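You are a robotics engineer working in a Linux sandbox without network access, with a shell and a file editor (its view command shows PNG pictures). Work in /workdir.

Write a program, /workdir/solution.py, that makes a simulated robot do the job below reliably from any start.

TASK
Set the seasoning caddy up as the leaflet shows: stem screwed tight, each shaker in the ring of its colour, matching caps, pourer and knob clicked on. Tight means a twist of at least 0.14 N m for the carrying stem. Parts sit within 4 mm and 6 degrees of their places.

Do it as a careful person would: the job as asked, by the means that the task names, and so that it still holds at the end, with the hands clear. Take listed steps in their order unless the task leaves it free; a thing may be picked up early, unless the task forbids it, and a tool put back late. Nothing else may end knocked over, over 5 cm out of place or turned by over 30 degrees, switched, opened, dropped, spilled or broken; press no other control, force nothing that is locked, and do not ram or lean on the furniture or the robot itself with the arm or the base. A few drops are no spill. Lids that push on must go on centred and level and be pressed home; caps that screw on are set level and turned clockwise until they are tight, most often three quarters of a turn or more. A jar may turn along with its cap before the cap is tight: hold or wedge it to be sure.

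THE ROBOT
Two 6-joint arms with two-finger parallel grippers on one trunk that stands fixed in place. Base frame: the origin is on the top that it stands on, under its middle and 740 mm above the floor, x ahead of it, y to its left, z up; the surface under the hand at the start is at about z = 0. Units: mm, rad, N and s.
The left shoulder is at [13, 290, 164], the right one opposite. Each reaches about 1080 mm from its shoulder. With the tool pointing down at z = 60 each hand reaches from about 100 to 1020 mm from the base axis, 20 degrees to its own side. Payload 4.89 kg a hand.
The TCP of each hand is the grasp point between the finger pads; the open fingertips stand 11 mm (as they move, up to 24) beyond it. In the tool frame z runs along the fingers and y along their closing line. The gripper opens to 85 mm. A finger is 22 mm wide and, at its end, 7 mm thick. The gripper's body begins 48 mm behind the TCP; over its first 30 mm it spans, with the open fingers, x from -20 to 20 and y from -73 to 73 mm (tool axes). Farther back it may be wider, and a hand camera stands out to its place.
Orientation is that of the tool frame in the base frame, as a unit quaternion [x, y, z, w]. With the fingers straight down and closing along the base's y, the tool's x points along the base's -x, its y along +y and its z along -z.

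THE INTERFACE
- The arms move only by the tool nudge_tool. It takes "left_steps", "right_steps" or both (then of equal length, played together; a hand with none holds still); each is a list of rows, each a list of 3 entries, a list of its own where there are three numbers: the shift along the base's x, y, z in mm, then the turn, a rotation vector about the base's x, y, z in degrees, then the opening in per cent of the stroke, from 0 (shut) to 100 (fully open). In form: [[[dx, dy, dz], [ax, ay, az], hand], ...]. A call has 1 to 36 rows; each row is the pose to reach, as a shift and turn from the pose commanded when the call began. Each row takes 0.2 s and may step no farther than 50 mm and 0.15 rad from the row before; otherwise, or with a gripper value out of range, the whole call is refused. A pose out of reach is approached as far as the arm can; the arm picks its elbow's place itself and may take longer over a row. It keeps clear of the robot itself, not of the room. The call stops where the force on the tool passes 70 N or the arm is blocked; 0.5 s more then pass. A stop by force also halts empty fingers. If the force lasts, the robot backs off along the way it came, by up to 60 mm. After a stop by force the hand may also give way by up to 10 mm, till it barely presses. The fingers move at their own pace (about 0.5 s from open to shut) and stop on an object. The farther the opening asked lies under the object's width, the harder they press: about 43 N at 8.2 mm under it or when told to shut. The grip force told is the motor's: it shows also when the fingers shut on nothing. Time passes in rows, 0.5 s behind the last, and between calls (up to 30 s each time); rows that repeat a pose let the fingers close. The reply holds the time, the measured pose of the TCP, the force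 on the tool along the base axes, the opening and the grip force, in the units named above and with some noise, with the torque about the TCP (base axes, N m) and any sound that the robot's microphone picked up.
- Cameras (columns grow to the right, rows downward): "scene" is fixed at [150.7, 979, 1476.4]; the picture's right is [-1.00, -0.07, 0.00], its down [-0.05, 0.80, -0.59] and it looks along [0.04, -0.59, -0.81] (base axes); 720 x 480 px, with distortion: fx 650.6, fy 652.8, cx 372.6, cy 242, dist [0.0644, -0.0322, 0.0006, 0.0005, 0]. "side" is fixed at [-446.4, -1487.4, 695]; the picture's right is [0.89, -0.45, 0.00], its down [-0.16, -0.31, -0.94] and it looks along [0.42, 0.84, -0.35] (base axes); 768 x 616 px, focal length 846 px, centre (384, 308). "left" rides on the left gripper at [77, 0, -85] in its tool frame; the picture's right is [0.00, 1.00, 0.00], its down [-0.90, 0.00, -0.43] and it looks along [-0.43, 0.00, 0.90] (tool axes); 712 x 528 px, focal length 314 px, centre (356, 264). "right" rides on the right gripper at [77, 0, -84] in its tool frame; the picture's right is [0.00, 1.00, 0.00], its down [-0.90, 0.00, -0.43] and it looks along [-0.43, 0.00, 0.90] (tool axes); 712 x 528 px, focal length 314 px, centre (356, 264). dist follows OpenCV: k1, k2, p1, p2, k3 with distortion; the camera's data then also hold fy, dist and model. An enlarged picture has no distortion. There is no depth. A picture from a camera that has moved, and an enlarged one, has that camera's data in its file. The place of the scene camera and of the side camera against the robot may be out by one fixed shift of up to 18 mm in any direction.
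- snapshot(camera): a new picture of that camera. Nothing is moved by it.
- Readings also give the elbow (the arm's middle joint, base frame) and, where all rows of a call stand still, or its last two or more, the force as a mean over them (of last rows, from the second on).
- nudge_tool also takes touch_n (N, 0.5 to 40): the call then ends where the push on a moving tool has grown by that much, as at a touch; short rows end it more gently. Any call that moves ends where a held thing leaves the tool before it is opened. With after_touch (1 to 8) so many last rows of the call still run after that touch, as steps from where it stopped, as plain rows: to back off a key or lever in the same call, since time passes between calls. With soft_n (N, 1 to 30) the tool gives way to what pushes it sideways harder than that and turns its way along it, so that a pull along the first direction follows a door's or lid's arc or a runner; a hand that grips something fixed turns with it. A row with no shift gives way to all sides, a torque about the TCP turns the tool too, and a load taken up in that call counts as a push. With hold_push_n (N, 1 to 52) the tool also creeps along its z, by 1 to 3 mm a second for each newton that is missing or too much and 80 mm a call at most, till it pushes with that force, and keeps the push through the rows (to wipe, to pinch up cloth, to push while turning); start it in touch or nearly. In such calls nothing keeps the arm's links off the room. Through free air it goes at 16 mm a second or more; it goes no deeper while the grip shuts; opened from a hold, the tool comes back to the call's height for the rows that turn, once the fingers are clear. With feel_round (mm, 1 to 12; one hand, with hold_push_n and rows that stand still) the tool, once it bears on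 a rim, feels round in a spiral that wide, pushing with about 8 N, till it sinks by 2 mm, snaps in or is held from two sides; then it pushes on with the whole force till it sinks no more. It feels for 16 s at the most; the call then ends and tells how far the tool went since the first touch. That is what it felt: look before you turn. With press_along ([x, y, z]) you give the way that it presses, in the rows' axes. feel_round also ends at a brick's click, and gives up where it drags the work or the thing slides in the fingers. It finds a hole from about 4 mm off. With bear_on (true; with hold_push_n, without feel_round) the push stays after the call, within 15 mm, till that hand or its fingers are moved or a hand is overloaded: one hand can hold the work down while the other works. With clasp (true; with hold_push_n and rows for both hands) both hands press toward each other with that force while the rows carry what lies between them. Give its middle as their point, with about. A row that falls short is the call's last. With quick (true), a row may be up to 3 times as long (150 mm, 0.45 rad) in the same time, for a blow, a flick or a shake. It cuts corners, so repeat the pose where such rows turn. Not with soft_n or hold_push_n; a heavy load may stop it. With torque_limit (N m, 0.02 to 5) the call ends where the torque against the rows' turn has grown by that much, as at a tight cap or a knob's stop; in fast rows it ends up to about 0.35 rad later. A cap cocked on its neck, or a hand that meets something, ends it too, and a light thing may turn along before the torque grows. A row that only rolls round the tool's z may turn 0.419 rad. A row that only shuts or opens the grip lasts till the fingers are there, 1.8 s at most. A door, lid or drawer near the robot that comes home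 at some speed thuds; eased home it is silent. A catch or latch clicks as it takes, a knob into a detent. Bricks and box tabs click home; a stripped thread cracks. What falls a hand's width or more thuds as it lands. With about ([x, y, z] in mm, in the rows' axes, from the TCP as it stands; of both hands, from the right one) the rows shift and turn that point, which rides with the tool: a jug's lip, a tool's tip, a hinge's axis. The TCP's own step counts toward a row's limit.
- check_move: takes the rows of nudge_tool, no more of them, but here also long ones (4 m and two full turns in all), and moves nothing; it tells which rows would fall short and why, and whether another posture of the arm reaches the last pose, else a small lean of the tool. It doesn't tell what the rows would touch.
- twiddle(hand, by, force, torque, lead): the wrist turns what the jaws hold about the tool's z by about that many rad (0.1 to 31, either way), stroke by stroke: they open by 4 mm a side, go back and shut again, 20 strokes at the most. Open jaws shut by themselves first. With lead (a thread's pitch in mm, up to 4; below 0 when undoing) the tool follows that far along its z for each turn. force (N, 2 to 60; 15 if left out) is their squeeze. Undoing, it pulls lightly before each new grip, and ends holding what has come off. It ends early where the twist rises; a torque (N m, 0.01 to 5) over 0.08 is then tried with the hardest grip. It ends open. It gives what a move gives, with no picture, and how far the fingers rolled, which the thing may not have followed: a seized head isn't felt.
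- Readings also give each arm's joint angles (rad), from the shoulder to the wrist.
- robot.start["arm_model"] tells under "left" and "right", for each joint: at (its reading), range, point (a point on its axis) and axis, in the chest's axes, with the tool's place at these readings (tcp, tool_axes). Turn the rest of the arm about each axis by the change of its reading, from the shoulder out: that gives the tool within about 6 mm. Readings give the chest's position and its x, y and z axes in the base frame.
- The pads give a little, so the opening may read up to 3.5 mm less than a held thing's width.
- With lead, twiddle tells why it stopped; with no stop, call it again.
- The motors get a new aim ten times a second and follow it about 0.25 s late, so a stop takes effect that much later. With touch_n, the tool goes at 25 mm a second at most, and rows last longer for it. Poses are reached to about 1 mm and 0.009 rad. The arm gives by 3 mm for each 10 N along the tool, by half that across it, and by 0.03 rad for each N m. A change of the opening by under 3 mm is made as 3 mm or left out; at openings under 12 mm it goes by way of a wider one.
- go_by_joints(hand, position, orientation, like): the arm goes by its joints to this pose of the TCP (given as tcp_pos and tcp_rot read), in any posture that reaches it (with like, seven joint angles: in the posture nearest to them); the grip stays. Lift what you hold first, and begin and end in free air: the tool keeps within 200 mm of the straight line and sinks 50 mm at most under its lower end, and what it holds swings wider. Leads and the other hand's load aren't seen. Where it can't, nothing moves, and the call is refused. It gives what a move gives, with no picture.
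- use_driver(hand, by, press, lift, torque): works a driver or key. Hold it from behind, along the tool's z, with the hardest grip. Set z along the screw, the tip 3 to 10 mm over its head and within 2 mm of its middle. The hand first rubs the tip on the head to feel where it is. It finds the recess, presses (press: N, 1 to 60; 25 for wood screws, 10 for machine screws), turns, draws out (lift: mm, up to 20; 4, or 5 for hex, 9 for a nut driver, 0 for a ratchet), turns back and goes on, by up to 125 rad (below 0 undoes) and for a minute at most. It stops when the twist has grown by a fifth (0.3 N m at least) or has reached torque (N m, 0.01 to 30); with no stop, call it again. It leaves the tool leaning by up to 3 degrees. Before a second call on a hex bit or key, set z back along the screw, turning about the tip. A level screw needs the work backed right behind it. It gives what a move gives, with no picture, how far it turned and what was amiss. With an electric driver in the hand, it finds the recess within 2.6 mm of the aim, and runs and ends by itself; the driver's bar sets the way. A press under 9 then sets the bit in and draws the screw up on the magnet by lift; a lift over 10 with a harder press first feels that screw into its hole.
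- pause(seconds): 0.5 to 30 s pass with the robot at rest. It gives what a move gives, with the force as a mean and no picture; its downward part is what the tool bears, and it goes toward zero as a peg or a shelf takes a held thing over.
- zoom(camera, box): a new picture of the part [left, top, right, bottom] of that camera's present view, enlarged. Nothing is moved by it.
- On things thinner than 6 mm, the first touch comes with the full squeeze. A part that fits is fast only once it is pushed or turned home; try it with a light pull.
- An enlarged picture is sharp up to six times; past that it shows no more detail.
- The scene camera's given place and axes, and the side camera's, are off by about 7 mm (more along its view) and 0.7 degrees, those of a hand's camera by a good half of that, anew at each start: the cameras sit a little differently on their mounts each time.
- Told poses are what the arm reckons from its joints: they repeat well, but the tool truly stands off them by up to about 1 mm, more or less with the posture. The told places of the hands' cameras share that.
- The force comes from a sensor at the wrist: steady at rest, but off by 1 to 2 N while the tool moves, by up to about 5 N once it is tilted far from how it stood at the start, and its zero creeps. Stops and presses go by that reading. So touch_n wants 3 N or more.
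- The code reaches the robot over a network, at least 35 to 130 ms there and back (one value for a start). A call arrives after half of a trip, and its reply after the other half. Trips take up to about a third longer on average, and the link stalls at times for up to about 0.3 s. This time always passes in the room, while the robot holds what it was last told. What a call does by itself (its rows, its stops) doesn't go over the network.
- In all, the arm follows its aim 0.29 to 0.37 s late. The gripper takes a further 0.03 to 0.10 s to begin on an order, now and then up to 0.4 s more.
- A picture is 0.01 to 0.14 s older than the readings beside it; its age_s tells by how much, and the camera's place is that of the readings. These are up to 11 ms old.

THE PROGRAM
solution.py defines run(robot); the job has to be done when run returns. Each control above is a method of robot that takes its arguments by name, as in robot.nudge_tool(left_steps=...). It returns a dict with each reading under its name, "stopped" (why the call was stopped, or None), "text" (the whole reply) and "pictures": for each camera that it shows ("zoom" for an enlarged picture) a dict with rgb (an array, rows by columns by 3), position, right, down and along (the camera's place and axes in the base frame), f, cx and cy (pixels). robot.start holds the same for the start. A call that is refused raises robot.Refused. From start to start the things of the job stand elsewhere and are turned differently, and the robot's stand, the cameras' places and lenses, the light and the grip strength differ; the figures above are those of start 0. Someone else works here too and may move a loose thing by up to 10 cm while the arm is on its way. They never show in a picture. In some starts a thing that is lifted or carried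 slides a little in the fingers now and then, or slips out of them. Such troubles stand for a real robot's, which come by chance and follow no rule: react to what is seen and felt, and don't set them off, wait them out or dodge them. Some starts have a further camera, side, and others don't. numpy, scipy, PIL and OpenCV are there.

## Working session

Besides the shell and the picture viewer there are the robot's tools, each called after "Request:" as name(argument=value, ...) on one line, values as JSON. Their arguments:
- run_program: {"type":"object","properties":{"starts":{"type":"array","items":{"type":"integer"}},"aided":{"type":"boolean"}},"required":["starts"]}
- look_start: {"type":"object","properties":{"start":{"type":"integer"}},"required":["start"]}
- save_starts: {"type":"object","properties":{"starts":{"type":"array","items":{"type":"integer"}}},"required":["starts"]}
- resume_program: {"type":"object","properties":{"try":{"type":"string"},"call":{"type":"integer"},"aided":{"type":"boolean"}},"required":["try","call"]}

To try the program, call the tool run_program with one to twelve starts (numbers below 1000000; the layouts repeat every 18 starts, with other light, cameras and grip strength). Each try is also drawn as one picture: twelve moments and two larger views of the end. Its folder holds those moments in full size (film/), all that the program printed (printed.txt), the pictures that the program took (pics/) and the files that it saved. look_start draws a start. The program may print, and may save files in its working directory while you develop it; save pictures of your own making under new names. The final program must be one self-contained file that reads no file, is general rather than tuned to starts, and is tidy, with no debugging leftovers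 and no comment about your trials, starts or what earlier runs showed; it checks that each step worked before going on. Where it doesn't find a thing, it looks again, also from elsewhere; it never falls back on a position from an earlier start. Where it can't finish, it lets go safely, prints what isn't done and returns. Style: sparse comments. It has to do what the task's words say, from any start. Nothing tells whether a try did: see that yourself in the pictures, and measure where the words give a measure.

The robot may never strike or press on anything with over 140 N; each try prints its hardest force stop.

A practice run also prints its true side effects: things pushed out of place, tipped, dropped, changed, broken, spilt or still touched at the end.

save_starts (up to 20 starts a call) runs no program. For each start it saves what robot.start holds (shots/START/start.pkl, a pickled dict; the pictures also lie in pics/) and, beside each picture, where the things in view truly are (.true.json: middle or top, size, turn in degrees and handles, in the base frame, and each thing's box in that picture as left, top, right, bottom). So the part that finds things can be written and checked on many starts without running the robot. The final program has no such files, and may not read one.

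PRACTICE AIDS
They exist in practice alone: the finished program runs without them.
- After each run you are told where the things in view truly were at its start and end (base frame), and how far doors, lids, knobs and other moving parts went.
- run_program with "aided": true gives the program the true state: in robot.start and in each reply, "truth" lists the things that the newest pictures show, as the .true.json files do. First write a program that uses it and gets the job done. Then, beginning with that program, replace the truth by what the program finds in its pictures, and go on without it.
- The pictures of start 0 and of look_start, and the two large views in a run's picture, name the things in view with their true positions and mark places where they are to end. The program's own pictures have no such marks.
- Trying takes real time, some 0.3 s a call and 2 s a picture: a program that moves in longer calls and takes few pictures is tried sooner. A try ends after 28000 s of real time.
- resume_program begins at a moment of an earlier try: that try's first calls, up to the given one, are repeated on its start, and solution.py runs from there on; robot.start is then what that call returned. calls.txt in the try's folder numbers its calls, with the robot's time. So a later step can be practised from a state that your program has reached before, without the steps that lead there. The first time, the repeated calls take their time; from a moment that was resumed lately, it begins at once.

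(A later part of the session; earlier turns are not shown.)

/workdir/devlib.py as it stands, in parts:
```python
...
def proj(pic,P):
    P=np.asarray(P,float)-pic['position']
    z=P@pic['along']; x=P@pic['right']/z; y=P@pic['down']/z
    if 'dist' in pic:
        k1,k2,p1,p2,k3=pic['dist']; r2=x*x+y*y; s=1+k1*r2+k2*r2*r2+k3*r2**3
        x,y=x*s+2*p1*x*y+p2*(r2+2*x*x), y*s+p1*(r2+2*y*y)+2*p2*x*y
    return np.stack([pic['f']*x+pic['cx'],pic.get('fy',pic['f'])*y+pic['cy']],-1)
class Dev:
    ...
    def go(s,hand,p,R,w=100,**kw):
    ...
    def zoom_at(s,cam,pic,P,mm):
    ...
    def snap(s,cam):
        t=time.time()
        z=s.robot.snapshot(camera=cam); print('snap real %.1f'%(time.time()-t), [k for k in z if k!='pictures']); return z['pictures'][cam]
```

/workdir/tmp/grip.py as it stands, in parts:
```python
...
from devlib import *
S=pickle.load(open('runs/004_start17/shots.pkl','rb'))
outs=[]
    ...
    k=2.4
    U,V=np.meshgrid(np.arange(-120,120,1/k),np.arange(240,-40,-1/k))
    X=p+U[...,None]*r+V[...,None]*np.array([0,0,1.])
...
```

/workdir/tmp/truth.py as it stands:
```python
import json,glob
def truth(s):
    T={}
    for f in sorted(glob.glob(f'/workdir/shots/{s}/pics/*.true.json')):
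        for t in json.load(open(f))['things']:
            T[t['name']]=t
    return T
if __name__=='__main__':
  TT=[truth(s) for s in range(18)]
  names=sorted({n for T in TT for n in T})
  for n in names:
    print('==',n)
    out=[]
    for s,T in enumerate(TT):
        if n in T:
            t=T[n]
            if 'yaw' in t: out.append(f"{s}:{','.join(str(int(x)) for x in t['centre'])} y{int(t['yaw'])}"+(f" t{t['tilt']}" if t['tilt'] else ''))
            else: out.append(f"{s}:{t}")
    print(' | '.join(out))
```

View /workdir/tmp/a.png

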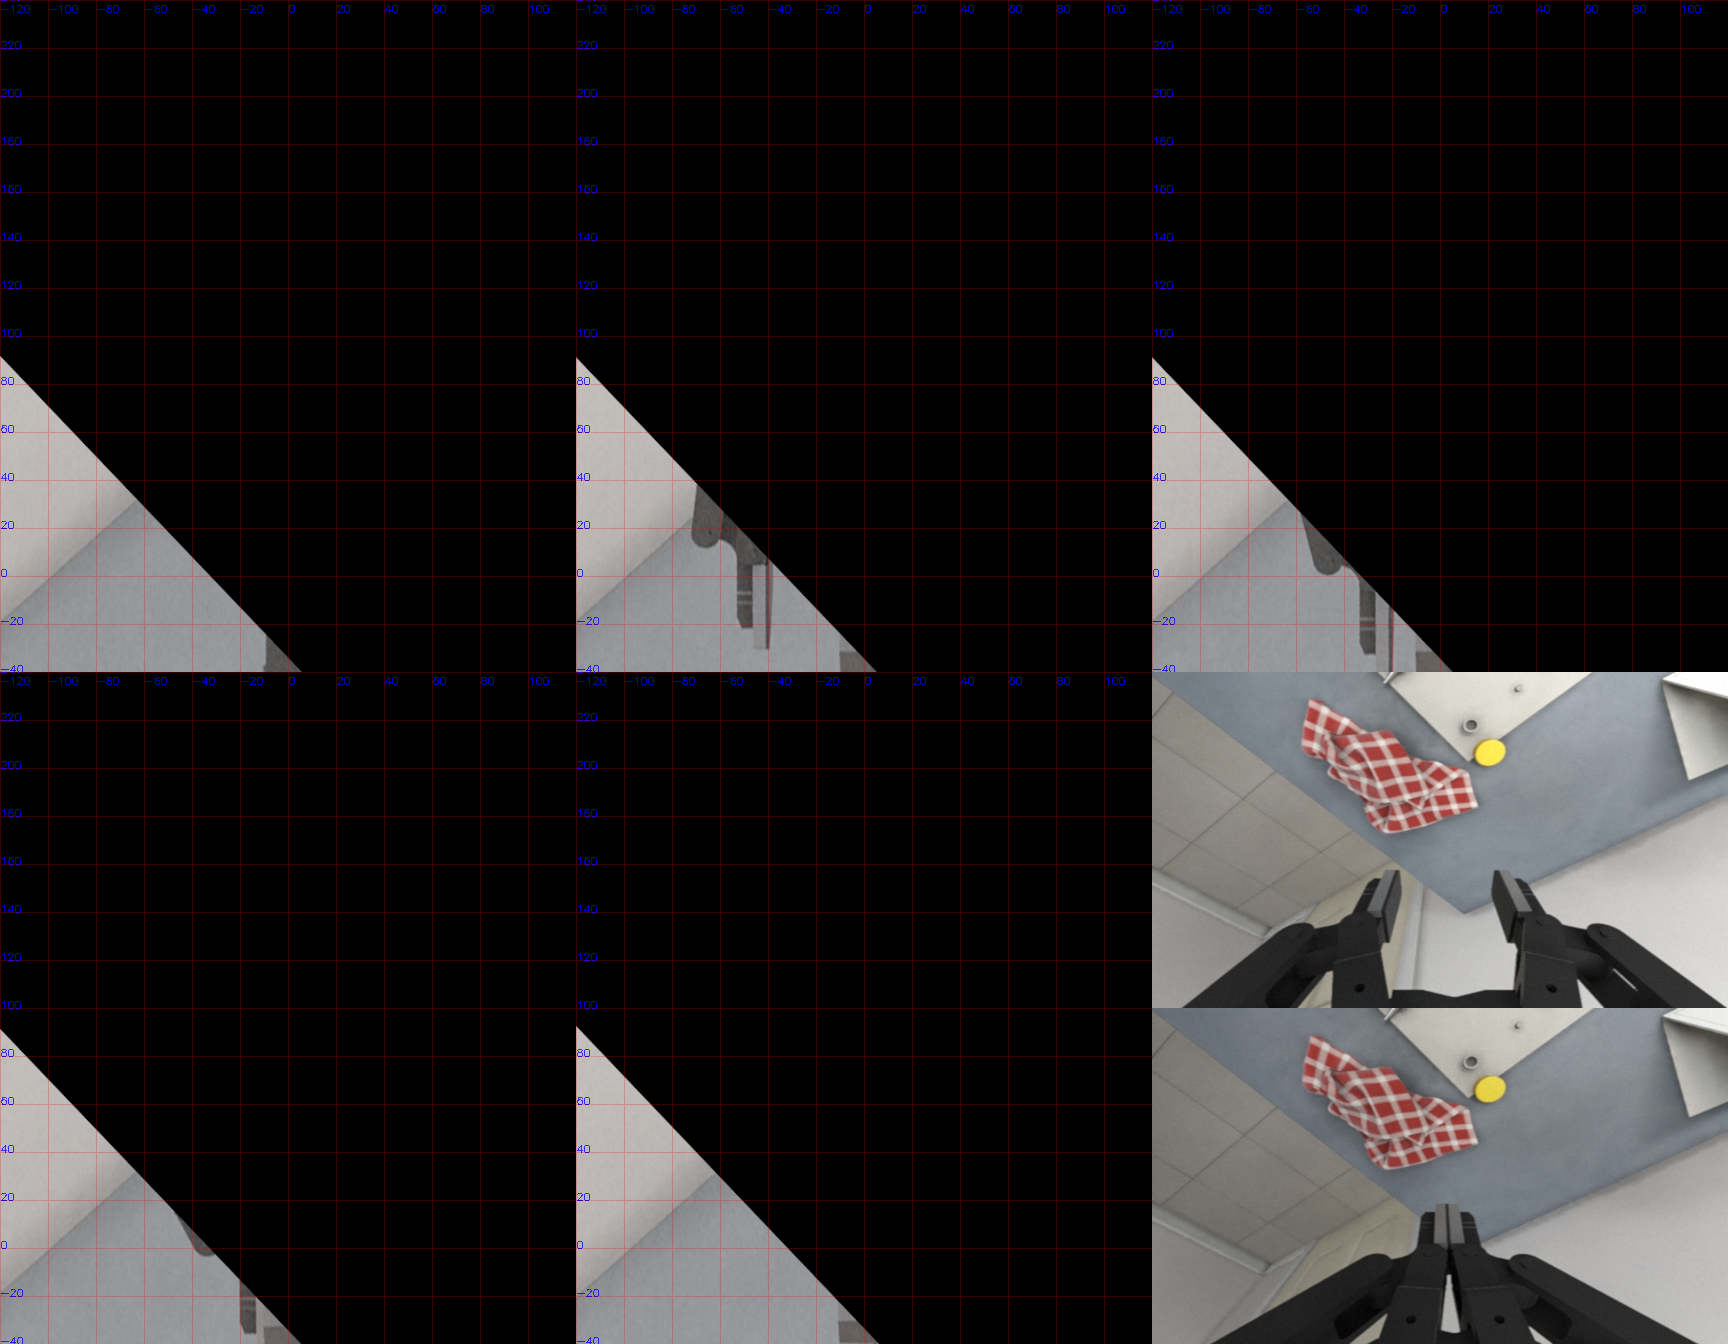

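View /workdir/tmp/b.png

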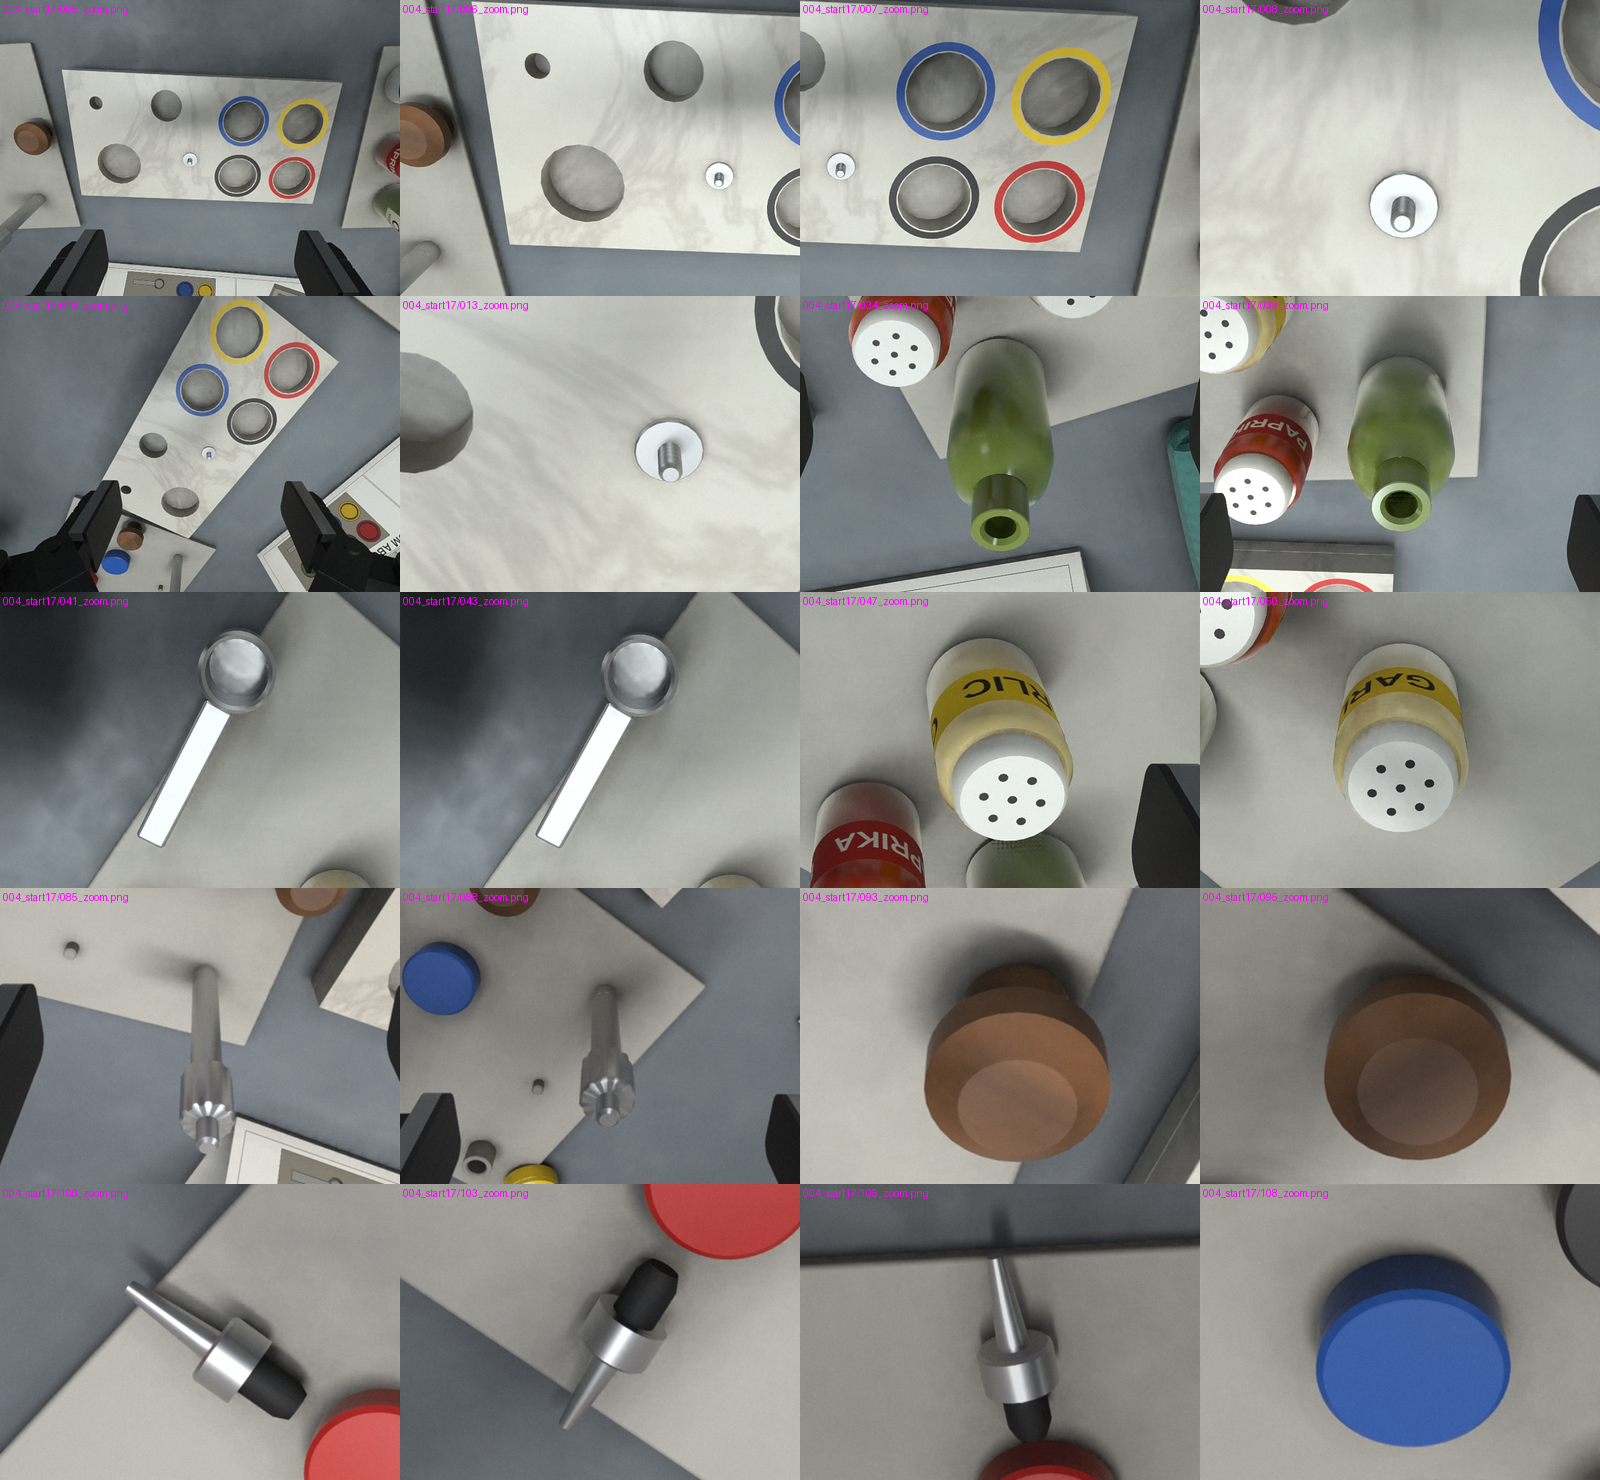

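```bash
cd /workdir; cat > solution.py <<'E'
import sys; sys.path.insert(0,'/workdir')
from devlib import *
import os, pickle, io, contextlib
def run(robot):
  with contextlib.redirect_stdout(open('log.txt','w')):
    d=Dev(robot); out=[]
    d.go('left',[400,420,420],D); d.go('right',[400,-420,420],D)
    # the left camera looks level at the right gripper
    v=np.array([0.35,-0.937,0]); R=Rot.from_euler('z',np.arctan2(v[1],v[0]))*Rot.from_euler('y',-64.5,degrees=True)*D
    d.go('left',[400,230,420],D)
    d.go('left',[330,230,470],R)
    pic=d.snap('left'); P=pic['position']+v*560; P[2]=pic['position'][2]-30; print(P,pic['position'],pic['along'])
    az=np.degrees(np.arctan2(v[1],v[0]))
    for yaw,w in ((az+90,100),(az,100),(az,55),(az,25),(az,0)):
        d.go('right',P,Rot.from_euler('z',yaw,degrees=True)*D,w); d.r=robot.pause(seconds=1)
        z=d.zoom_at('left',pic,P+[0,0,100],330); hand='right'
        out.append(dict(z,tag='gripper',hand=hand,p=d.r[hand+'_tcp_pos'],q=d.r[hand+'_tcp_rot'],w=d.r[hand+'_width']))
    d.snap('left')
    pickle.dump(out,open('shots.pkl','wb'))
E
mkdir -p src; cat > tmp/m0.py <<'E'
# offline measuring tools
import numpy as np, cv2, pickle
from scipy.spatial.transform import Rotation as Rot
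from scipy.optimize import least_squares
def cam(z,c):
    R=np.array([z['right'],z['down'],z['along']]).T
    return z['position']+R@c[:3], R@Rot.from_rotvec(c[3:]*1e-3).as_matrix()
def pr(z,c,X):
    o,R=cam(z,c); Y=(X-o)@R
    return Y[...,:2]/Y[...,2:]*z['f']+[z['cx'],z['cy']]
def edges(z,u,n,rng):
    if 'img' not in z: z['img']=cv2.GaussianBlur(z['rgb'].astype(np.float32),(0,0),0.8)
    s=np.arange(-rng-1,rng+1.01,.5); t=np.stack([-n[:,1],n[:,0]],1); acc=0
    for k in (-1.5,0,1.5):
        q=(u[:,None]+s[None,:,None]*n[:,None]+k*t[:,None]-0.5).astype(np.float32)
        acc=acc+cv2.remap(z['img'],q[...,0],q[...,1],cv2.INTER_LINEAR,borderMode=cv2.BORDER_REPLICATE)/3
    g=np.linalg.norm(acc[:,2:]-acc[:,:-2],axis=2); s=s[1:-1]
    pk=(g[:,1:-1]>=g[:,2:])&(g[:,1:-1]>g[:,:-2])
    w=np.sqrt(g[:,1:-1])*pk*np.exp(-.5*(s[1:-1]/(rng*.6))**2); i=w.argmax(1)+1; r=np.arange(len(u))
    a,b,c=g[r,i-1],g[r,i],g[r,i+1]; off=s[i]+.5*.5*(a-c)/np.minimum(a-2*b+c,-1e-6)
    H,W=z['rgb'].shape[:2]
    ok=(w.max(1)>0)&(b>3)&(u[:,0]>3)&(u[:,1]>3)&(u[:,0]<W-3)&(u[:,1]<H-3)
    return off,ok
E
cat > tmp/mblock.py <<'E'
import sys; sys.path.insert(0,'/workdir/tmp')
from m0 import *
from truth import truth
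s=int(sys.argv[1]); S=[z for z in pickle.load(open(f'/workdir/runs/004_start{s}/shots.pkl','rb')) if z['tag'] in('block','stud')]
T=truth(s)['caddy block']
names=['red','black','yellow','blue','cruet','cup','foot','washer']
C0=np.array([[-116,33,29.5],[-48,33,29.5],[-116,-33,29.5],[-48,-33,29.5],[98,30,27],[40,-42,17.5],[118,-42,7],[12,18,10]],float)
a=np.linspace(0,2*np.pi,48,endpoint=False)
def model(x):
    C=x[18:42].reshape(8,3); P=[];Tn=[]
    for c in C:
        P.append(np.c_[c[0]+c[2]*np.cos(a),c[1]+c[2]*np.sin(a),0*a]); Tn.append(np.c_[-np.sin(a),np.cos(a),0*a])
    t=np.linspace(-.95,.95,40)
    for sg in (-1,1):
        P+= [np.c_[150*t,0*t+sg*75,0*t],np.c_[0*t+150*sg,75*t,0*t]]; Tn+=[np.tile([1.,0,0],(40,1)),np.tile([0,1.,0],(40,1))]
    return np.vstack(P),np.vstack(Tn)
def world(x,hand):
    P,Tn=model(x); b=x[12:15]+(x[42:45] if hand=='right' else 0); R=Rot.from_euler('xyz',x[15:18],degrees=True)
    return R.apply(P)+b,R.apply(Tn)
x=np.r_[np.zeros(12),T['centre'][:2],44,0,0,T['yaw'],C0.ravel(),0,0,0]
cc=lambda x,z: x[:6] if z['hand']=='left' else x[6:12]
for it,mm in enumerate((9,7,5,4,3,2,1.5,1,.8)):
    obs=[]
    for z in S:
        X,Tn=world(x,z['hand']); u=pr(z,cc(x,z),X); t=pr(z,cc(x,z),X+Tn)-u; t/=np.linalg.norm(t,axis=1)[:,None]; n=np.c_[-t[:,1],t[:,0]]
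        sc=z['f']/np.linalg.norm(X.mean(0)-z['position']); off,ok=edges(z,u,n,max(2,mm*sc))
        obs.append((z,ok,(u+off[:,None]*n)[ok],n[ok],sc))
    def res(x):
        W={h:world(x,h)[0] for h in('left','right')}
        return np.concatenate([((pr(z,cc(x,z),W[z['hand']][ok])-q)*n).sum(1)/sc for z,ok,q,n,sc in obs]+[(x[18:42]-C0.ravel())*(1 if it<2 else .01)])
    x=least_squares(res,x,loss='cauchy',f_scale=mm/4,max_nfev=8).x
    r=res(x); print(mm,np.median(abs(r)).round(3),end=' | ')
np.set_printoptions(precision=2,suppress=True,linewidth=150)
print('\ncal',x[:6],x[6:12],'pose',x[12:18],T['centre'],T['yaw'],'right off',x[42:])
for n,c in zip(names,x[18:42].reshape(8,3)): print(n,c,end='; ')
print()
k=0
out=[]
for z,ok,q,n,sc in obs:
    X=world(x,z['hand'])[0][ok]; r=((pr(z,cc(x,z),X)-q)*n).sum(1)/sc; g=abs(r)<.6
    if g.sum()>20: out.append(np.linalg.lstsq(n[g],r[g],rcond=None)[0])
print('per view shift',np.round(out,2).tolist())
pickle.dump(x,open(f'/workdir/tmp/cal{s}.pkl','wb'))
E
python3 tmp/mblock.py 17; python3 tmp/mblock.py 5
```

```text
9 1.209 | 7 0.296 | 5 0.191 | 4 0.135 | 3 0.134 | 2 0.128 | 1.5 0.125 | 1 0.119 | 0.8 0.115 | 
cal [-1.21  1.35 -8.77 -4.5   5.2  -4.33] [-3.28 -7.06  6.43  4.56  1.07 -2.66] pose [318.5    4.85  31.27   0.2   -0.08 -92.25] [318.0, 5.0, 22.0] -92.0 right off [  0.88  -0.01 -11.94]
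red [-121.19   36.25   29.03]; black [-47.98  40.09  28.79]; yellow [-121.13  -31.65   29.15]; blue [-48.   -27.96  28.84]; cruet [97.97 29.95 26.03]; cup [ 40.03 -41.97  17.14]; foot [118.08 -41.98   7.12]; washer [12.08 20.45  8.53]; 
per view shift [[0.09, 0.04], [0.05, -0.0], [-0.08, 0.02], [0.04, -0.07], [-0.03, -0.08], [-0.03, -0.09], [0.07, -0.0], [0.05, -0.16], [0.04, 0.06], [0.1, 0.06], [0.04, -0.06], [0.11, -0.1], [-0.05, -0.06], [-0.03, 0.03], [-0.02, -0.03], [0.06, -0.09], [-0.08, -0.06], [-0.05, -0.04], [-0.07, -0.02], [-0.11, -0.2], [0.2, -0.03], [0.1, -0.05], [0.1, -0.03], [0.12, -0.12], [-0.05, -0.02], [-0.07, -0.04], [-0.05, -0.07], [-0.03, -0.18], [0.09, 0.04], [0.08, 0.07], [-0.07, 0.12], [-0.1, -0.22], [-0.11, -0.05], [-0.14, 0.01], [-0.08, -0.08], [-0.18, -0.19], [-0.01, -0.0], [0.01, 0.01], [-0.02, 0.02], [0.05, -0.17]]
9 1.272 | 7 0.44 | 5 0.162 | 4 0.084 | 3 0.085 | 2 0.083 | 1.5 0.08 | 1 0.075 | 0.8 0.073 | 
cal [  -3.43   70.85 -158.98   -2.58    2.03   -3.75] [ 5.85  4.19 -7.15 -9.1  -2.94 -4.82] pose [265.98 -24.06 202.72   0.02  -0.11 -89.22] [266.0, -24.0, 22.0] -89.0 right off [   0.97   -1.15 -165.64]
red [-118.29   38.76   26.52]; black [-47.98  40.1   28.83]; yellow [-118.87  -29.36   26.04]; blue [-47.98 -27.97  28.88]; cruet [98.01 29.97 26.06]; cup [ 40.07 -41.96  17.14]; foot [118.1  -41.98   7.14]; washer [12.09 20.43  8.54]; 
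per view shift [[0.06, 0.06], [0.05, 0.07], [-0.01, 0.06], [-0.01, -0.01], [0.01, 0.0], [0.02, -0.04], [0.01, 0.02], [0.02, -0.21], [0.02, 0.01], [-0.05, -0.02], [0.03, -0.05], [0.03, -0.17], [-0.03, -0.01], [-0.02, 0.0], [-0.03, 0.01], [-0.0, -0.07], [-0.03, -0.06], [-0.02, -0.06], [-0.04, -0.08], [-0.03, -0.15], [0.06, -0.08], [0.04, -0.02], [0.05, -0.01], [0.16, -0.21], [-0.04, -0.0], [-0.07, -0.04], [-0.05, -0.09], [-0.05, -0.2], [0.02, -0.01], [0.01, -0.04], [-0.03, 0.03], [-0.1, -0.19], [-0.01, 0.03], [0.0, -0.03], [-0.02, 0.02], [-0.07, -0.04], [0.02, -0.03], [0.03, -0.03], [-0.03, 0.03], [0.05, -0.18]]
```

Request:
run_program(starts=[3])

```text
start 3: the program ran to its end; ended at 28 s after 21 calls; force stops 0; side effects: none; picture: runs/005_start3/film.png
truly, at the start (base frame, mm): caddy block middle [326.0, 73.0, 22.0], turned -91.0 degrees; paprika shaker middle [329.0, 314.0, 45.0], turned -93.0 degrees; pepper shaker middle [470.0, 262.0, 37.0], turned -2.0 degrees; garlic shaker middle [328.0, 394.0, 45.0], turned -93.0 degrees; salt shaker middle [132.0, 308.0, 22.0], turned 90.0 degrees; oil cruet middle [355.0, 509.0, 63.0], turned 180.0 degrees; measuring scoop middle [204.0, 426.0, 20.0], turned -32.0 degrees; red cap middle [245.0, -255.0, 14.0], turned -69.0 degrees; black cap middle [266.0, -185.0, 16.0], turned -4.0 degrees; yellow cap middle [201.0, -379.0, 8.0], turned -32.0 degrees; blue cap middle [364.0, -271.0, 16.0], turned 22.0 degrees; oil pourer middle [518.0, -239.0, 11.0], turned -14.0 degrees; carrying stem middle [443.0, -164.0, 70.0], turned -89.0 degrees; wooden knob middle [165.0, -106.0, 17.0], turned 89.0 degrees; caddy leaflet middle [633.0, 30.0, 133.0], turned -89.0 degrees; cap board middle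 [374.0, -245.0, 13.0], turned -89.0 degrees
truly, at the end (base frame, mm): caddy block middle [326.0, 73.0, 22.0], turned -91.0 degrees; paprika shaker middle [329.0, 314.0, 45.0], turned -93.0 degrees; pepper shaker middle [470.0, 262.0, 37.0], turned -2.0 degrees; garlic shaker middle [328.0, 394.0, 45.0], turned -93.0 degrees; salt shaker middle [132.0, 308.0, 22.0], turned 90.0 degrees; oil cruet middle [355.0, 509.0, 63.0], turned 180.0 degrees; measuring scoop middle [204.0, 426.0, 20.0], turned -32.0 degrees; red cap middle [245.0, -255.0, 14.0], turned -69.0 degrees; black cap middle [266.0, -185.0, 16.0], turned -4.0 degrees; yellow cap middle [201.0, -379.0, 8.0], turned -32.0 degrees; blue cap middle [364.0, -271.0, 16.0], turned 22.0 degrees; oil pourer middle [518.0, -239.0, 11.0], turned -14.0 degrees; carrying stem middle [443.0, -164.0, 70.0], turned -89.0 degrees; wooden knob middle [165.0, -106.0, 17.0], turned 89.0 degrees; caddy leaflet middle [633.0, 30.0, 133.0], turned -89.0 degrees; cap board middle [374.0, -245.0, 13.0], turned -89.0 degrees
```

```bash
cd /workdir; sed -i 's#004_start17#005_start3#; s#^selfs=.*##; s#^s=np.vstack.*#s=outs[0]*0#; s#k=2.4#k=2.2#; s#np.arange(240,-40,-1/k)#np.arange(240,-30,-1/k)#' tmp/grip.py; python3 tmp/grip.py
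```

```text
85.2 3.093887376915354 [ 0.99998205 -0.00552144 -0.00232693]
85.2 3.0551628845911347 [ 0.00366185 -0.999991   -0.00214174]
47.2 3.0464186245167064 [-0.00125024 -0.99999871  0.00100689]
21.2 3.0552264333392385 [-0.00298389 -0.99999323 -0.00215353]
0.0 3.0552264333392385 [-0.00298389 -0.99999323 -0.00215353]
```

View /workdir/tmp/a.png

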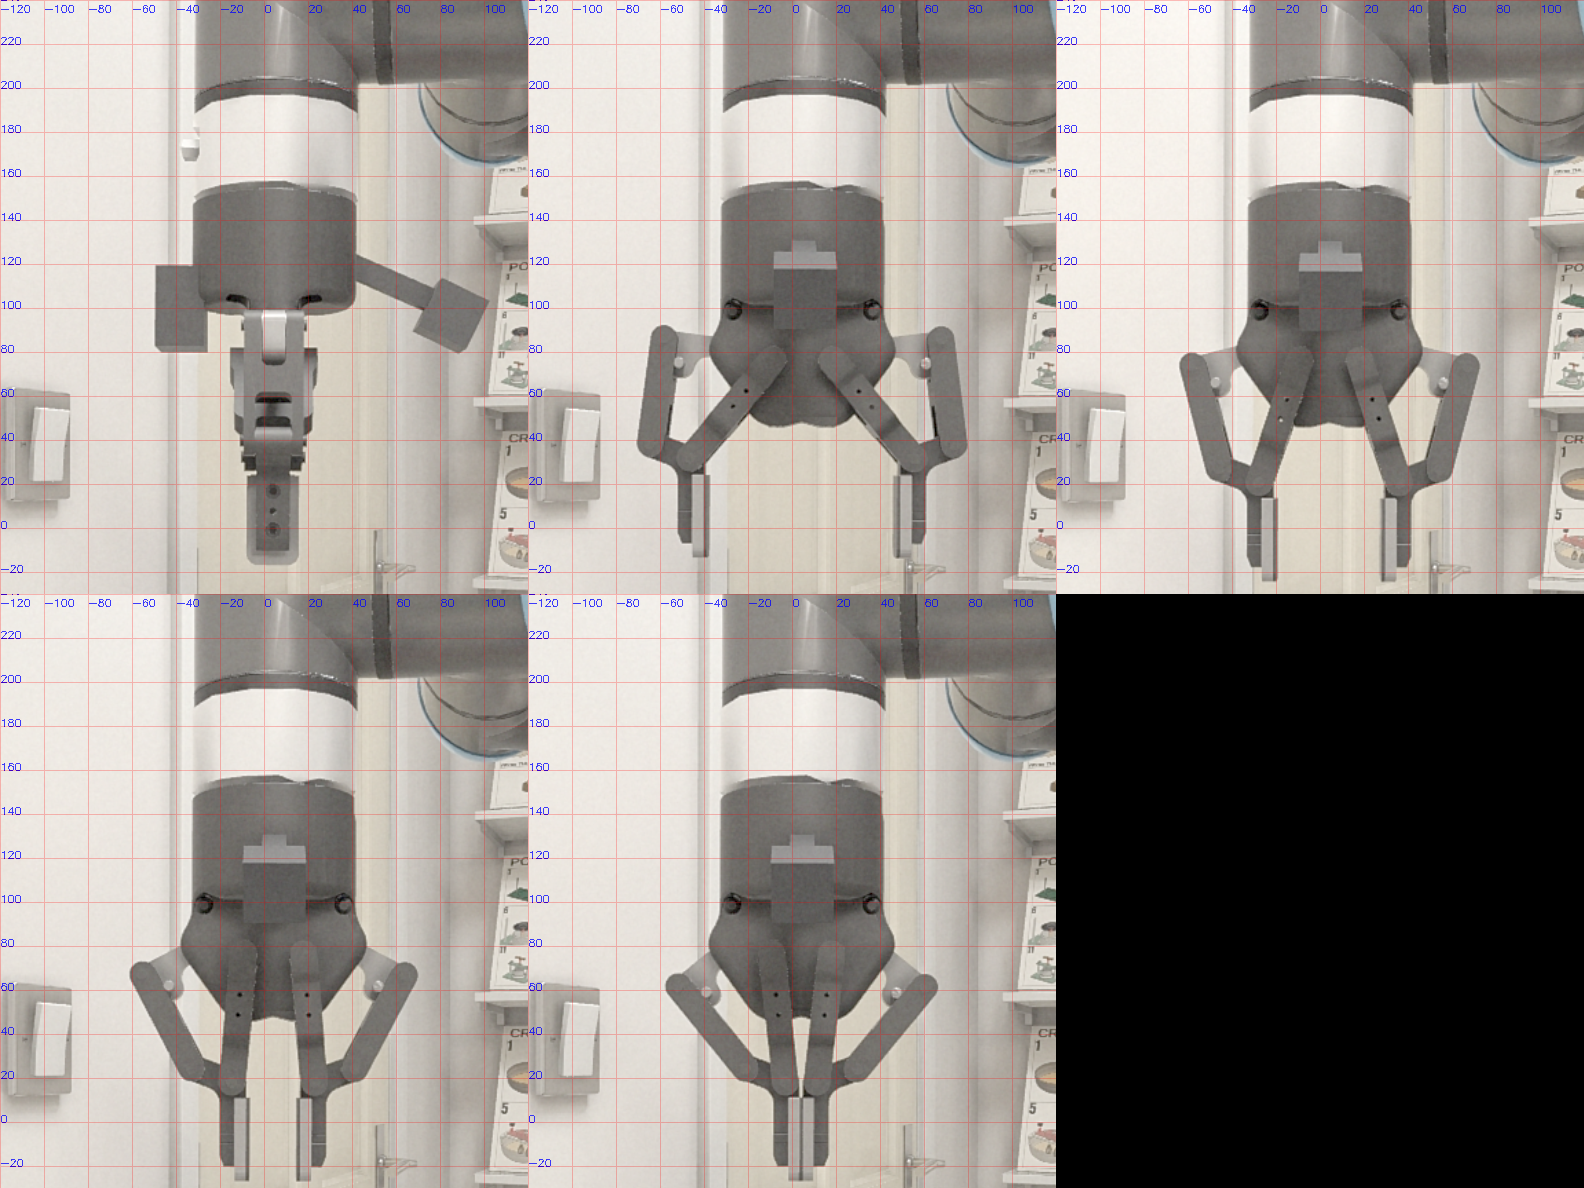

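```bash
cd /workdir; sed -i 's#\[(x\[18:42\]-C0.ravel())\*(1 if it<2 else .01)\])#[(x[18:42]-C0.ravel())*(1 if it<5 else .01),[30*(x[14]-44),30*x[44]]])#; s#^C0=.*#C0=np.array([[-118,40,29],[-48,40,29],[-118,-28,29],[-48,-28,29],[98,30,26],[40,-42,17],[118,-42,7],[12,20,9]],float)#' tmp/mblock.py; python3 tmp/mblock.py 17 | sed -n 2,3p;  python3 tmp/mblock.py 5| sed -n 2,3p
cat > tmp/mprof.py <<'E'
import sys,json,glob; sys.path.insert(0,'/workdir/tmp')
from m0 import *
from truth import truth
from PIL import Image
np.set_printoptions(precision=1,suppress=True,linewidth=170)
PROF={'blue cap':[(0,22),(14.5,22),(16,20.5)],
'garlic shaker':[(0,20),(2,22),(30,22),(48,22),(59,22),(62,19),(62,18),(71,18),(74,16)],
'oil cruet':[(0,23),(2,25),(76,25),(86,21),(94,12),(110,12),(110,8.5)],
'wooden knob':[(0,12),(12,12),(12,13),(19,19),(27,19),(34,12)],
'carrying stem':[(0,8),(88,8),(88,12),(110,12),(112,10),(112,5),(122,5),(124,3.5)],
'oil pourer':[(0,4.5),(5,6.5),(17,6.5),(17,10.5),(28,10.5),(29,9.5),(29,4),(54,2)],
'measuring scoop':[(0,14.5),(1.5,16),(31,16),(32,15),(32,13)]}
def contour(P,eye,step=2.5):
    rho=np.hypot(*eye[:2]); az=np.arctan2(eye[1],eye[0]); I=[];  # rows: i, t, phi, kind
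    for i,(z,r) in enumerate(P):
        for a in np.linspace(0,2*np.pi,max(12,int(6.28*r/step)),endpoint=False): I.append((i,i,0,a))
    for i in range(len(P)-1):
        (z0,r0),(z1,r1)=P[i],P[i+1]
        if z1-z0<2.5: continue
        k=(r1-r0)/(z1-z0); c=(r0+k*(eye[2]-z0))/rho
        if abs(c)<1:
            for sg in(-1,1):
                for t in (np.arange(int((z1-z0)/step)+1)+.5)/(int((z1-z0)/step)+1): I.append((i,i+1,t,az+sg*np.arccos(c)))
    I=np.array(I); X,T=pts(P,I)
    v=eye-X; v/=np.linalg.norm(v,axis=1)[:,None]; Y=X[:,None]+np.geomspace(.7,130,30)[None,:,None]*v[:,None]
    P=np.array(P); zz=np.maximum.accumulate(P[:,0])+np.arange(len(P))*1e-4
    ins=np.hypot(Y[...,0],Y[...,1])<np.interp(Y[...,2],zz,P[:,1],left=0,right=0)-.2
    return I[~ins.any(1)]
def pts(P,I):
    P=np.array(P,float); i,j,t,a=I[:,0].astype(int),I[:,1].astype(int),I[:,2],I[:,3]
    q=P[i]*(1-t[:,None])+P[j]*t[:,None]; X=np.c_[q[:,1]*np.cos(a),q[:,1]*np.sin(a),q[:,0]]
    d=P[j]-P[i]; T=np.where((i==j)[:,None],np.c_[-np.sin(a),np.cos(a),0*a],np.c_[d[:,1]*np.cos(a),d[:,1]*np.sin(a),d[:,0]])
    return X,T/np.linalg.norm(T,axis=1)[:,None]
def groups(name):
    G=[]
    for s in (17,5):
        x=pickle.load(open(f'/workdir/tmp/cal{s}.pkl','rb'))
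        V=[dict(z,c=x[:6] if z['hand']=='left' else x[6:12]) for z in pickle.load(open(f'/workdir/runs/004_start{s}/shots.pkl','rb')) if z['tag']==name]
        G.append((V,truth(s)[name]))
    return G
def pose0(name,t):
    H=PROF[name][-1][0]; y=np.radians(t['yaw']); c=np.array(t['centre'])
    if name=='measuring scoop': return np.r_[c-[35*np.cos(y),35*np.sin(y),16],0,0,0]
    if t['tilt']>45:
        R=Rot.from_euler('z',y)*Rot.from_euler('x',t['tilt'],degrees=True); return np.r_[c-R.apply([0,0,H/2]),R.as_rotvec()]
    return np.r_[c-[0,0,H/2],0,0,0]
tiles=[]
for name in sys.argv[1:]:
    G=groups(name); P0=np.array(PROF[name],float); n=P0.size
    x=np.r_[P0.ravel(),np.concatenate([pose0(name,t) for V,t in G])]; x0=x.copy()
    for it,mm in enumerate((3,2,2,1.5,1.5,1.2,1,.8,.6)):
        obs=[]; P=x[:n].reshape(-1,2)
        for g,(V,t) in enumerate(G):
            b=x[n+6*g:n+6*g+6]; R=Rot.from_rotvec(b[3:])
            for z in V:
                I=contour(P,R.inv().apply(cam(z,z['c'])[0]-b[:3])); X,T=pts(P,I); X=R.apply(X)+b[:3]; T=R.apply(T)
                u=pr(z,z['c'],X); tt=pr(z,z['c'],X+.1*T)-u; tt/=np.linalg.norm(tt,axis=1)[:,None]; nn=np.c_[-tt[:,1],tt[:,0]]
                sc=z['f']/np.linalg.norm(X.mean(0)-z['position']); off,ok=edges(z,u,nn,max(2,mm*sc))
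                obs.append((g,z,I[ok],(u+off[:,None]*nn)[ok],nn[ok],sc,u))
        def res(x):
            P=x[:n].reshape(-1,2); o=[]
            for g,z,I,q,nn,sc,u in obs:
                b=x[n+6*g:n+6*g+6]; o.append(((pr(z,z['c'],Rot.from_rotvec(b[3:]).apply(pts(P,I)[0])+b[:3])-q)*nn).sum(1)/sc)
            d=(x-x0); return np.concatenate(o+[np.tile(d[:n],4)*(3 if it<2 else .1),d[n:]*np.tile([.01,.01,.3,1,1,1],2),np.tile([30*d[n-2]],9)])
        x=least_squares(res,x,loss='cauchy',f_scale=mm/4,max_nfev=8).x
    print(name,np.round(x[:n].reshape(-1,2),1).tolist()); print('   ',(x-x0)[n:]*np.tile([1,1,1,57,57,57],2))
    for k in (0,3):
        g,z,I,q,nn,sc,u=obs[k]; im=cv2.resize(z['rgb'],None,fx=1,fy=1)
        for a in u: cv2.circle(im,(int(a[0]*4-2),int(a[1]*4-2)),4,(255,0,255),-1,cv2.LINE_AA,2)
        c=u.mean(0).astype(int); x1=int(np.clip(c[0]-200,0,312)); tiles.append(im[14:514,x1:x1+400])
while len(tiles)%4: tiles.append(tiles[0]*0)
Image.fromarray(np.vstack([np.hstack(tiles[i:i+4]) for i in range(0,len(tiles),4)])).save('/workdir/tmp/a.png')
E
python3 tmp/mprof.py 'blue cap' 'garlic shaker' 'oil cruet' 'wooden knob' 'carrying stem' 'oil pourer' 'measuring scoop'
```

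```text
cal [-1.15  1.51 -9.08 -4.48  4.98 -4.06] [-3.22 -6.84  5.93  4.54  0.86 -2.45] pose [318.5    4.85  31.63   0.2   -0.08 -92.26] [318.0, 5.0, 22.0] -92.0 right off [  0.88  -0.02 -11.77]
red [-118.57   40.21   26.51]; black [-47.98  40.09  28.79]; yellow [-118.9   -29.14   26.05]; blue [-48.   -27.96  28.84]; cruet [97.97 29.95 26.03]; cup [ 40.03 -41.97  17.14]; foot [118.08 -41.98   7.12]; washer [12.08 20.46  8.53]; 
cal [  -3.51   68.44 -153.97   -2.64    2.28   -3.91] [ 5.82  4.11 -6.97 -9.09 -2.86 -4.86] pose [265.99 -24.08 197.14   0.03  -0.11 -89.21] [266.0, -24.0, 22.0] -89.0 right off [   0.96   -1.12 -160.27]
red [-121.56   41.83   28.77]; black [-47.98  40.1   28.83]; yellow [-121.64  -29.12   28.58]; blue [-47.98 -27.97  28.88]; cruet [98.02 29.97 26.06]; cup [ 40.07 -41.96  17.14]; foot [118.1  -41.98   7.14]; washer [12.09 20.43  8.54]; 
blue cap [[0.2, 21.7], [16.0, 22.0], [16.0, 22.0]]
    [ 0.1  2.  -6.8  5.4  4.1 -0.7  0.9 -1.1  5.5 -0.3 -1.  -9.2]
garlic shaker [[0.0, 20.0], [3.5, 22.0], [28.4, 22.1], [50.4, 22.3], [59.4, 22.2], [60.6, 18.2], [63.5, 18.0], [71.0, 18.1], [74.0, 16.2]]
    [-0.  -0.8  1.6 -0.2 -0.1  2.  -2.2  1.9 -4.9  2.4  1.9 -5.1]
oil cruet [[-0.2, 22.9], [6.2, 24.9], [71.6, 25.0], [84.9, 21.5], [93.9, 11.9], [112.4, 11.9], [110.0, 8.5]]
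    [ 0.6 -0.4 -0.8  0.  -0.1 -0.6  1.3  2.1  0.8 -0.3 -0.7  5.3]
wooden knob [[-1.1, 11.6], [12.0, 12.2], [11.7, 13.9], [19.6, 19.0], [19.6, 19.0], [34.0, 12.1]]
    [  1.6  -0.6  -2.   -0.5   0.6  -1.   -0.1  -0.2   6.6   1.1   1.  -20.9]
carrying stem [[3.3, 7.9], [88.0, 8.0], [87.5, 12.4], [110.5, 12.5], [112.7, 10.4], [112.7, 4.8], [120.2, 4.9], [124.0, 5.0]]
    [ 1.2 -0.7 -0.4 -0.1 -0.1 -0.   0.5 -1.  -1.4 -0.   0.1 -2.2]
oil pourer [[0.1, 4.5], [4.3, 6.4], [17.0, 6.3], [15.9, 10.6], [27.1, 10.7], [28.0, 9.6], [28.1, 4.6], [54.0, 1.8]]
    [ 1.6  0.8 -0.3  1.2 -1.5 -2.6  0.2 -1.4  7.5  0.2  1.6 -0.6]
measuring scoop [[0.0, 14.5], [1.6, 16.3], [31.6, 15.1], [32.4, 13.6], [32.0, 12.1]]
    [ 1.1 -1.4 16.2 -3.8 -2.8 -0.9 -3.3  0.4  2.  -1.9  5.2  0.6]
```

```bash
cd /workdir; sed -i 's#b=x\[12:15\]+(x\[42:45\] if hand==.right. else 0);#b=(x[12:15]+(x[42:45] if hand=="right" else 0))*[1,1,0]+[0,0,44];#; s#^C0=.*#C0=np.array([[-116,40,29],[-48,40,29],[-116,-28,29],[-48,-28,29],[98,30,26],[40,-42,17],[118,-42,7],[12,20,9]],float)#' tmp/mblock.py; python3 tmp/mblock.py 17 | sed -n 2,3p;  python3 tmp/mblock.py 5| sed -n 2,3p
cat > tmp/ortho.py <<'E'
import sys; sys.path.insert(0,'/workdir/tmp')
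from m0 import *
x=pickle.load(open('tmp/cal17.pkl','rb')); S=[z for z in pickle.load(open('runs/004_start17/shots.pkl','rb')) if z['tag'] in('block','stud')]
R=Rot.from_euler('xyz',x[15:18],degrees=True); b=np.r_[x[12:14],44]
z=S[0]; k=4
out=[]
for zs in ([S[2],S[1]],):
  U,V=np.meshgrid(np.arange(-160,160,1/k),np.arange(85,-85,-1/k)); X=R.apply(np.c_[U.ravel(),V.ravel(),0*U.ravel()]).reshape(*U.shape,3)+b
  ims=[]
  for z in zs:
    uv=(pr(z,x[:6],X)-.5).astype(np.float32); ims.append(cv2.remap(z['rgb'],uv[...,0],uv[...,1],cv2.INTER_LINEAR))
  im=np.where((U<0)[...,None],ims[0],ims[1]).copy()
  for g in range(-160,161,10): cv2.line(im,((g+160)*k,0),((g+160)*k,8 if g%50 else 700),(255,0,255),1)
  for g in range(-80,81,10): cv2.line(im,(0,(85-g)*k),(8 if g%50 else 1300,(85-g)*k),(255,0,255),1)
cv2.imwrite('tmp/b.png',im[...,::-1])
# depth scan of hole floors, stud rings
a=np.linspace(0,2*np.pi,72,endpoint=False)
def scan(c,r,zz,views):
    tot=[]
    for z in views:
        cc=x[:6] if z['hand']=='left' else x[6:12]; bb=b+(np.r_[x[42:44],0] if z['hand']=='right' else 0)
        X=R.apply(np.c_[c[0]+r*np.cos(a),c[1]+r*np.sin(a),0*a+zz])+bb; T=R.apply(np.c_[-np.sin(a),np.cos(a),0*a])
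        u=pr(z,cc,X); t=pr(z,cc,X+T*.1)-u; t/=np.linalg.norm(t,axis=1)[:,None]; off,ok=edges(z,u,np.c_[-t[:,1],t[:,0]],2.5)
        tot.append((ok&(abs(off)<.8)).mean())
    return np.mean(tot)
V=[z for i,z in enumerate(S) if i%4 in(1,2)]
for n,c,r in (('black',(-48,40),23),('blue',(-48,-28),23),('cruet',(98,30),26),('cup',(40,-42),17),('foot',(118,-42),7)):
    zs=np.arange(-40,-4,1.); s=np.array([scan(c,r,zz,V) for zz in zs]); i=np.argsort(-s)[:3]; print(n,zs[i],s[i].round(2))
rs=np.arange(21,31,.25); s=np.array([scan((-48,-28),r,0,V) for r in rs]); print([(float(r),round(float(v),2)) for r,v in zip(rs,s) if v>.15])
V=S[3::4]
best=sorted([(scan((12,cy),r,zz,V),cy,r,zz) for cy in(20,20.5) for r in np.arange(2,10,.5) for zz in np.arange(0,22,1.)])[::-1][:14]; print(np.round(best,2).tolist())
E
python3 tmp/ortho.py; python3 tmp/mprof.py 'blue cap' 'garlic shaker' 'oil cruet' 'wooden knob' 'carrying stem' 'oil pourer' 'measuring scoop'
```

```text
cal [ -1.1    6.89 -20.23  -4.35   4.96  -4.73] [ -3.11   3.25 -15.86   3.62   0.53  -3.21] pose [318.47   4.86  44.     0.22  -0.08 -92.23] [318.0, 5.0, 22.0] -92.0 right off [0.87 0.03 0.  ]
red [-116.09   40.09   28.78]; black [-47.99  40.09  28.79]; yellow [-118.87  -29.24   26.04]; blue [-48.   -27.96  28.85]; cruet [97.97 29.95 26.03]; cup [ 40.03 -41.96  17.15]; foot [118.07 -41.97   7.12]; washer [12.09 20.47  8.52]; 
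cal [ -4.65   2.78 -15.71  -2.01   5.16  -4.99] [  5.53   7.05 -13.42  -9.51  -1.7   -6.59] pose [265.9  -24.49  44.     0.02  -0.08 -89.09] [266.0, -24.0, 22.0] -89.0 right off [ 1.08 -0.7   0.  ]
red [-116.1    40.1    28.86]; black [-47.98  40.11  28.87]; yellow [-119.04  -28.83   26.08]; blue [-47.97 -27.98  28.9 ]; cruet [98.02 29.96 26.07]; cup [ 40.05 -41.98  17.16]; foot [118.1  -42.01   7.15]; washer [12.31 20.44  8.56]; 
black [-18. -17.  -5.] [0.31 0.21 0.19]
blue [-18. -17.  -6.] [0.29 0.25 0.2 ]
cruet [-18. -17. -11.] [0.21 0.15 0.13]
cup [-17. -18.  -5.] [0.25 0.24 0.15]
foot [-17. -16.  -6.] [0.16 0.12 0.11]
[(22.75, 0.23), (23.0, 0.55), (23.25, 0.44), (24.0, 0.56), (24.25, 0.56), (28.75, 0.59), (29.0, 0.56)]
[[0.7, 20.0, 2.0, 14.0], [0.67, 20.0, 8.5, 2.0], [0.55, 20.0, 9.0, 2.0], [0.49, 20.0, 9.0, 0.0], [0.48, 20.0, 3.0, 12.0], [0.46, 20.0, 9.0, 1.0], [0.4, 20.5, 9.0, 2.0], [0.38, 20.5, 9.0, 0.0], [0.38, 20.0, 3.0, 11.0], [0.38, 20.0, 3.0, 2.0], [0.37, 20.0, 3.0, 3.0], [0.37, 20.5, 3.0, 11.0], [0.36, 20.0, 8.5, 1.0], [0.35, 20.5, 9.0, 1.0]]
blue cap [[0.2, 21.1], [15.6, 22.4], [16.0, 22.6]]
    [-0.3 -0.5 -1.3 -0.6  5.8 -1.6  1.4 -1.7 -0.5 -1.5 -2.   0.3]
garlic shaker [[0.2, 19.8], [4.1, 21.1], [27.3, 22.1], [48.2, 22.2], [58.1, 22.3], [63.9, 22.3], [62.1, 16.7], [74.2, 18.3], [74.0, 18.2]]
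    [-0.3 -1.   0.5 -0.4  0.2  0.3  0.1 -0.4 -0.2  0.4  0.3  0. ]
oil cruet [[-0.3, 22.9], [5.3, 24.8], [75.4, 25.1], [88.0, 21.1], [93.8, 7.0], [108.0, 12.5], [110.0, 8.3]]
    [ 0.7 -0.4 -1.6 -0.  -0.1 -2.   0.2 -0.4 -0.9  0.1  0.   0.1]
wooden knob [[-0.4, 12.1], [12.0, 12.0], [12.0, 13.0], [14.0, 18.5], [26.8, 19.3], [34.0, 13.9]]
    [ 2.3 -2.7  0.8 -6.  -2.4  1.5  2.  -3.1  1.6 -6.9 -3.8  3.2]
carrying stem [[-0.3, 7.9], [88.0, 7.9], [84.8, 10.1], [106.5, 12.8], [110.3, 9.0], [110.5, 4.1], [120.7, 4.3], [124.0, 5.0]]
    [ 1.2 -0.7  2.3 -0.2 -0.2 -0.5  0.4 -0.8  1.9 -0.   0.2  2.1]
oil pourer [[1.6, 4.2], [4.9, 7.1], [16.9, 7.2], [17.1, 10.2], [28.0, 10.9], [28.3, 11.0], [29.6, 4.6], [54.0, 2.4]]
    [-0.6  0.3  0.5  1.9  1.5  0.1  0.3  0.2  2.9 -0.1 -4.1  1.3]
measuring scoop [[0.1, 14.1], [4.7, 16.2], [31.2, 16.0], [31.5, 16.0], [32.0, 12.5]]
    [  2.1  -2.6 -11.7  -2.2  -2.   -3.9   1.5  -0.1   0.9  -0.2  -2.1  -2.5]
```

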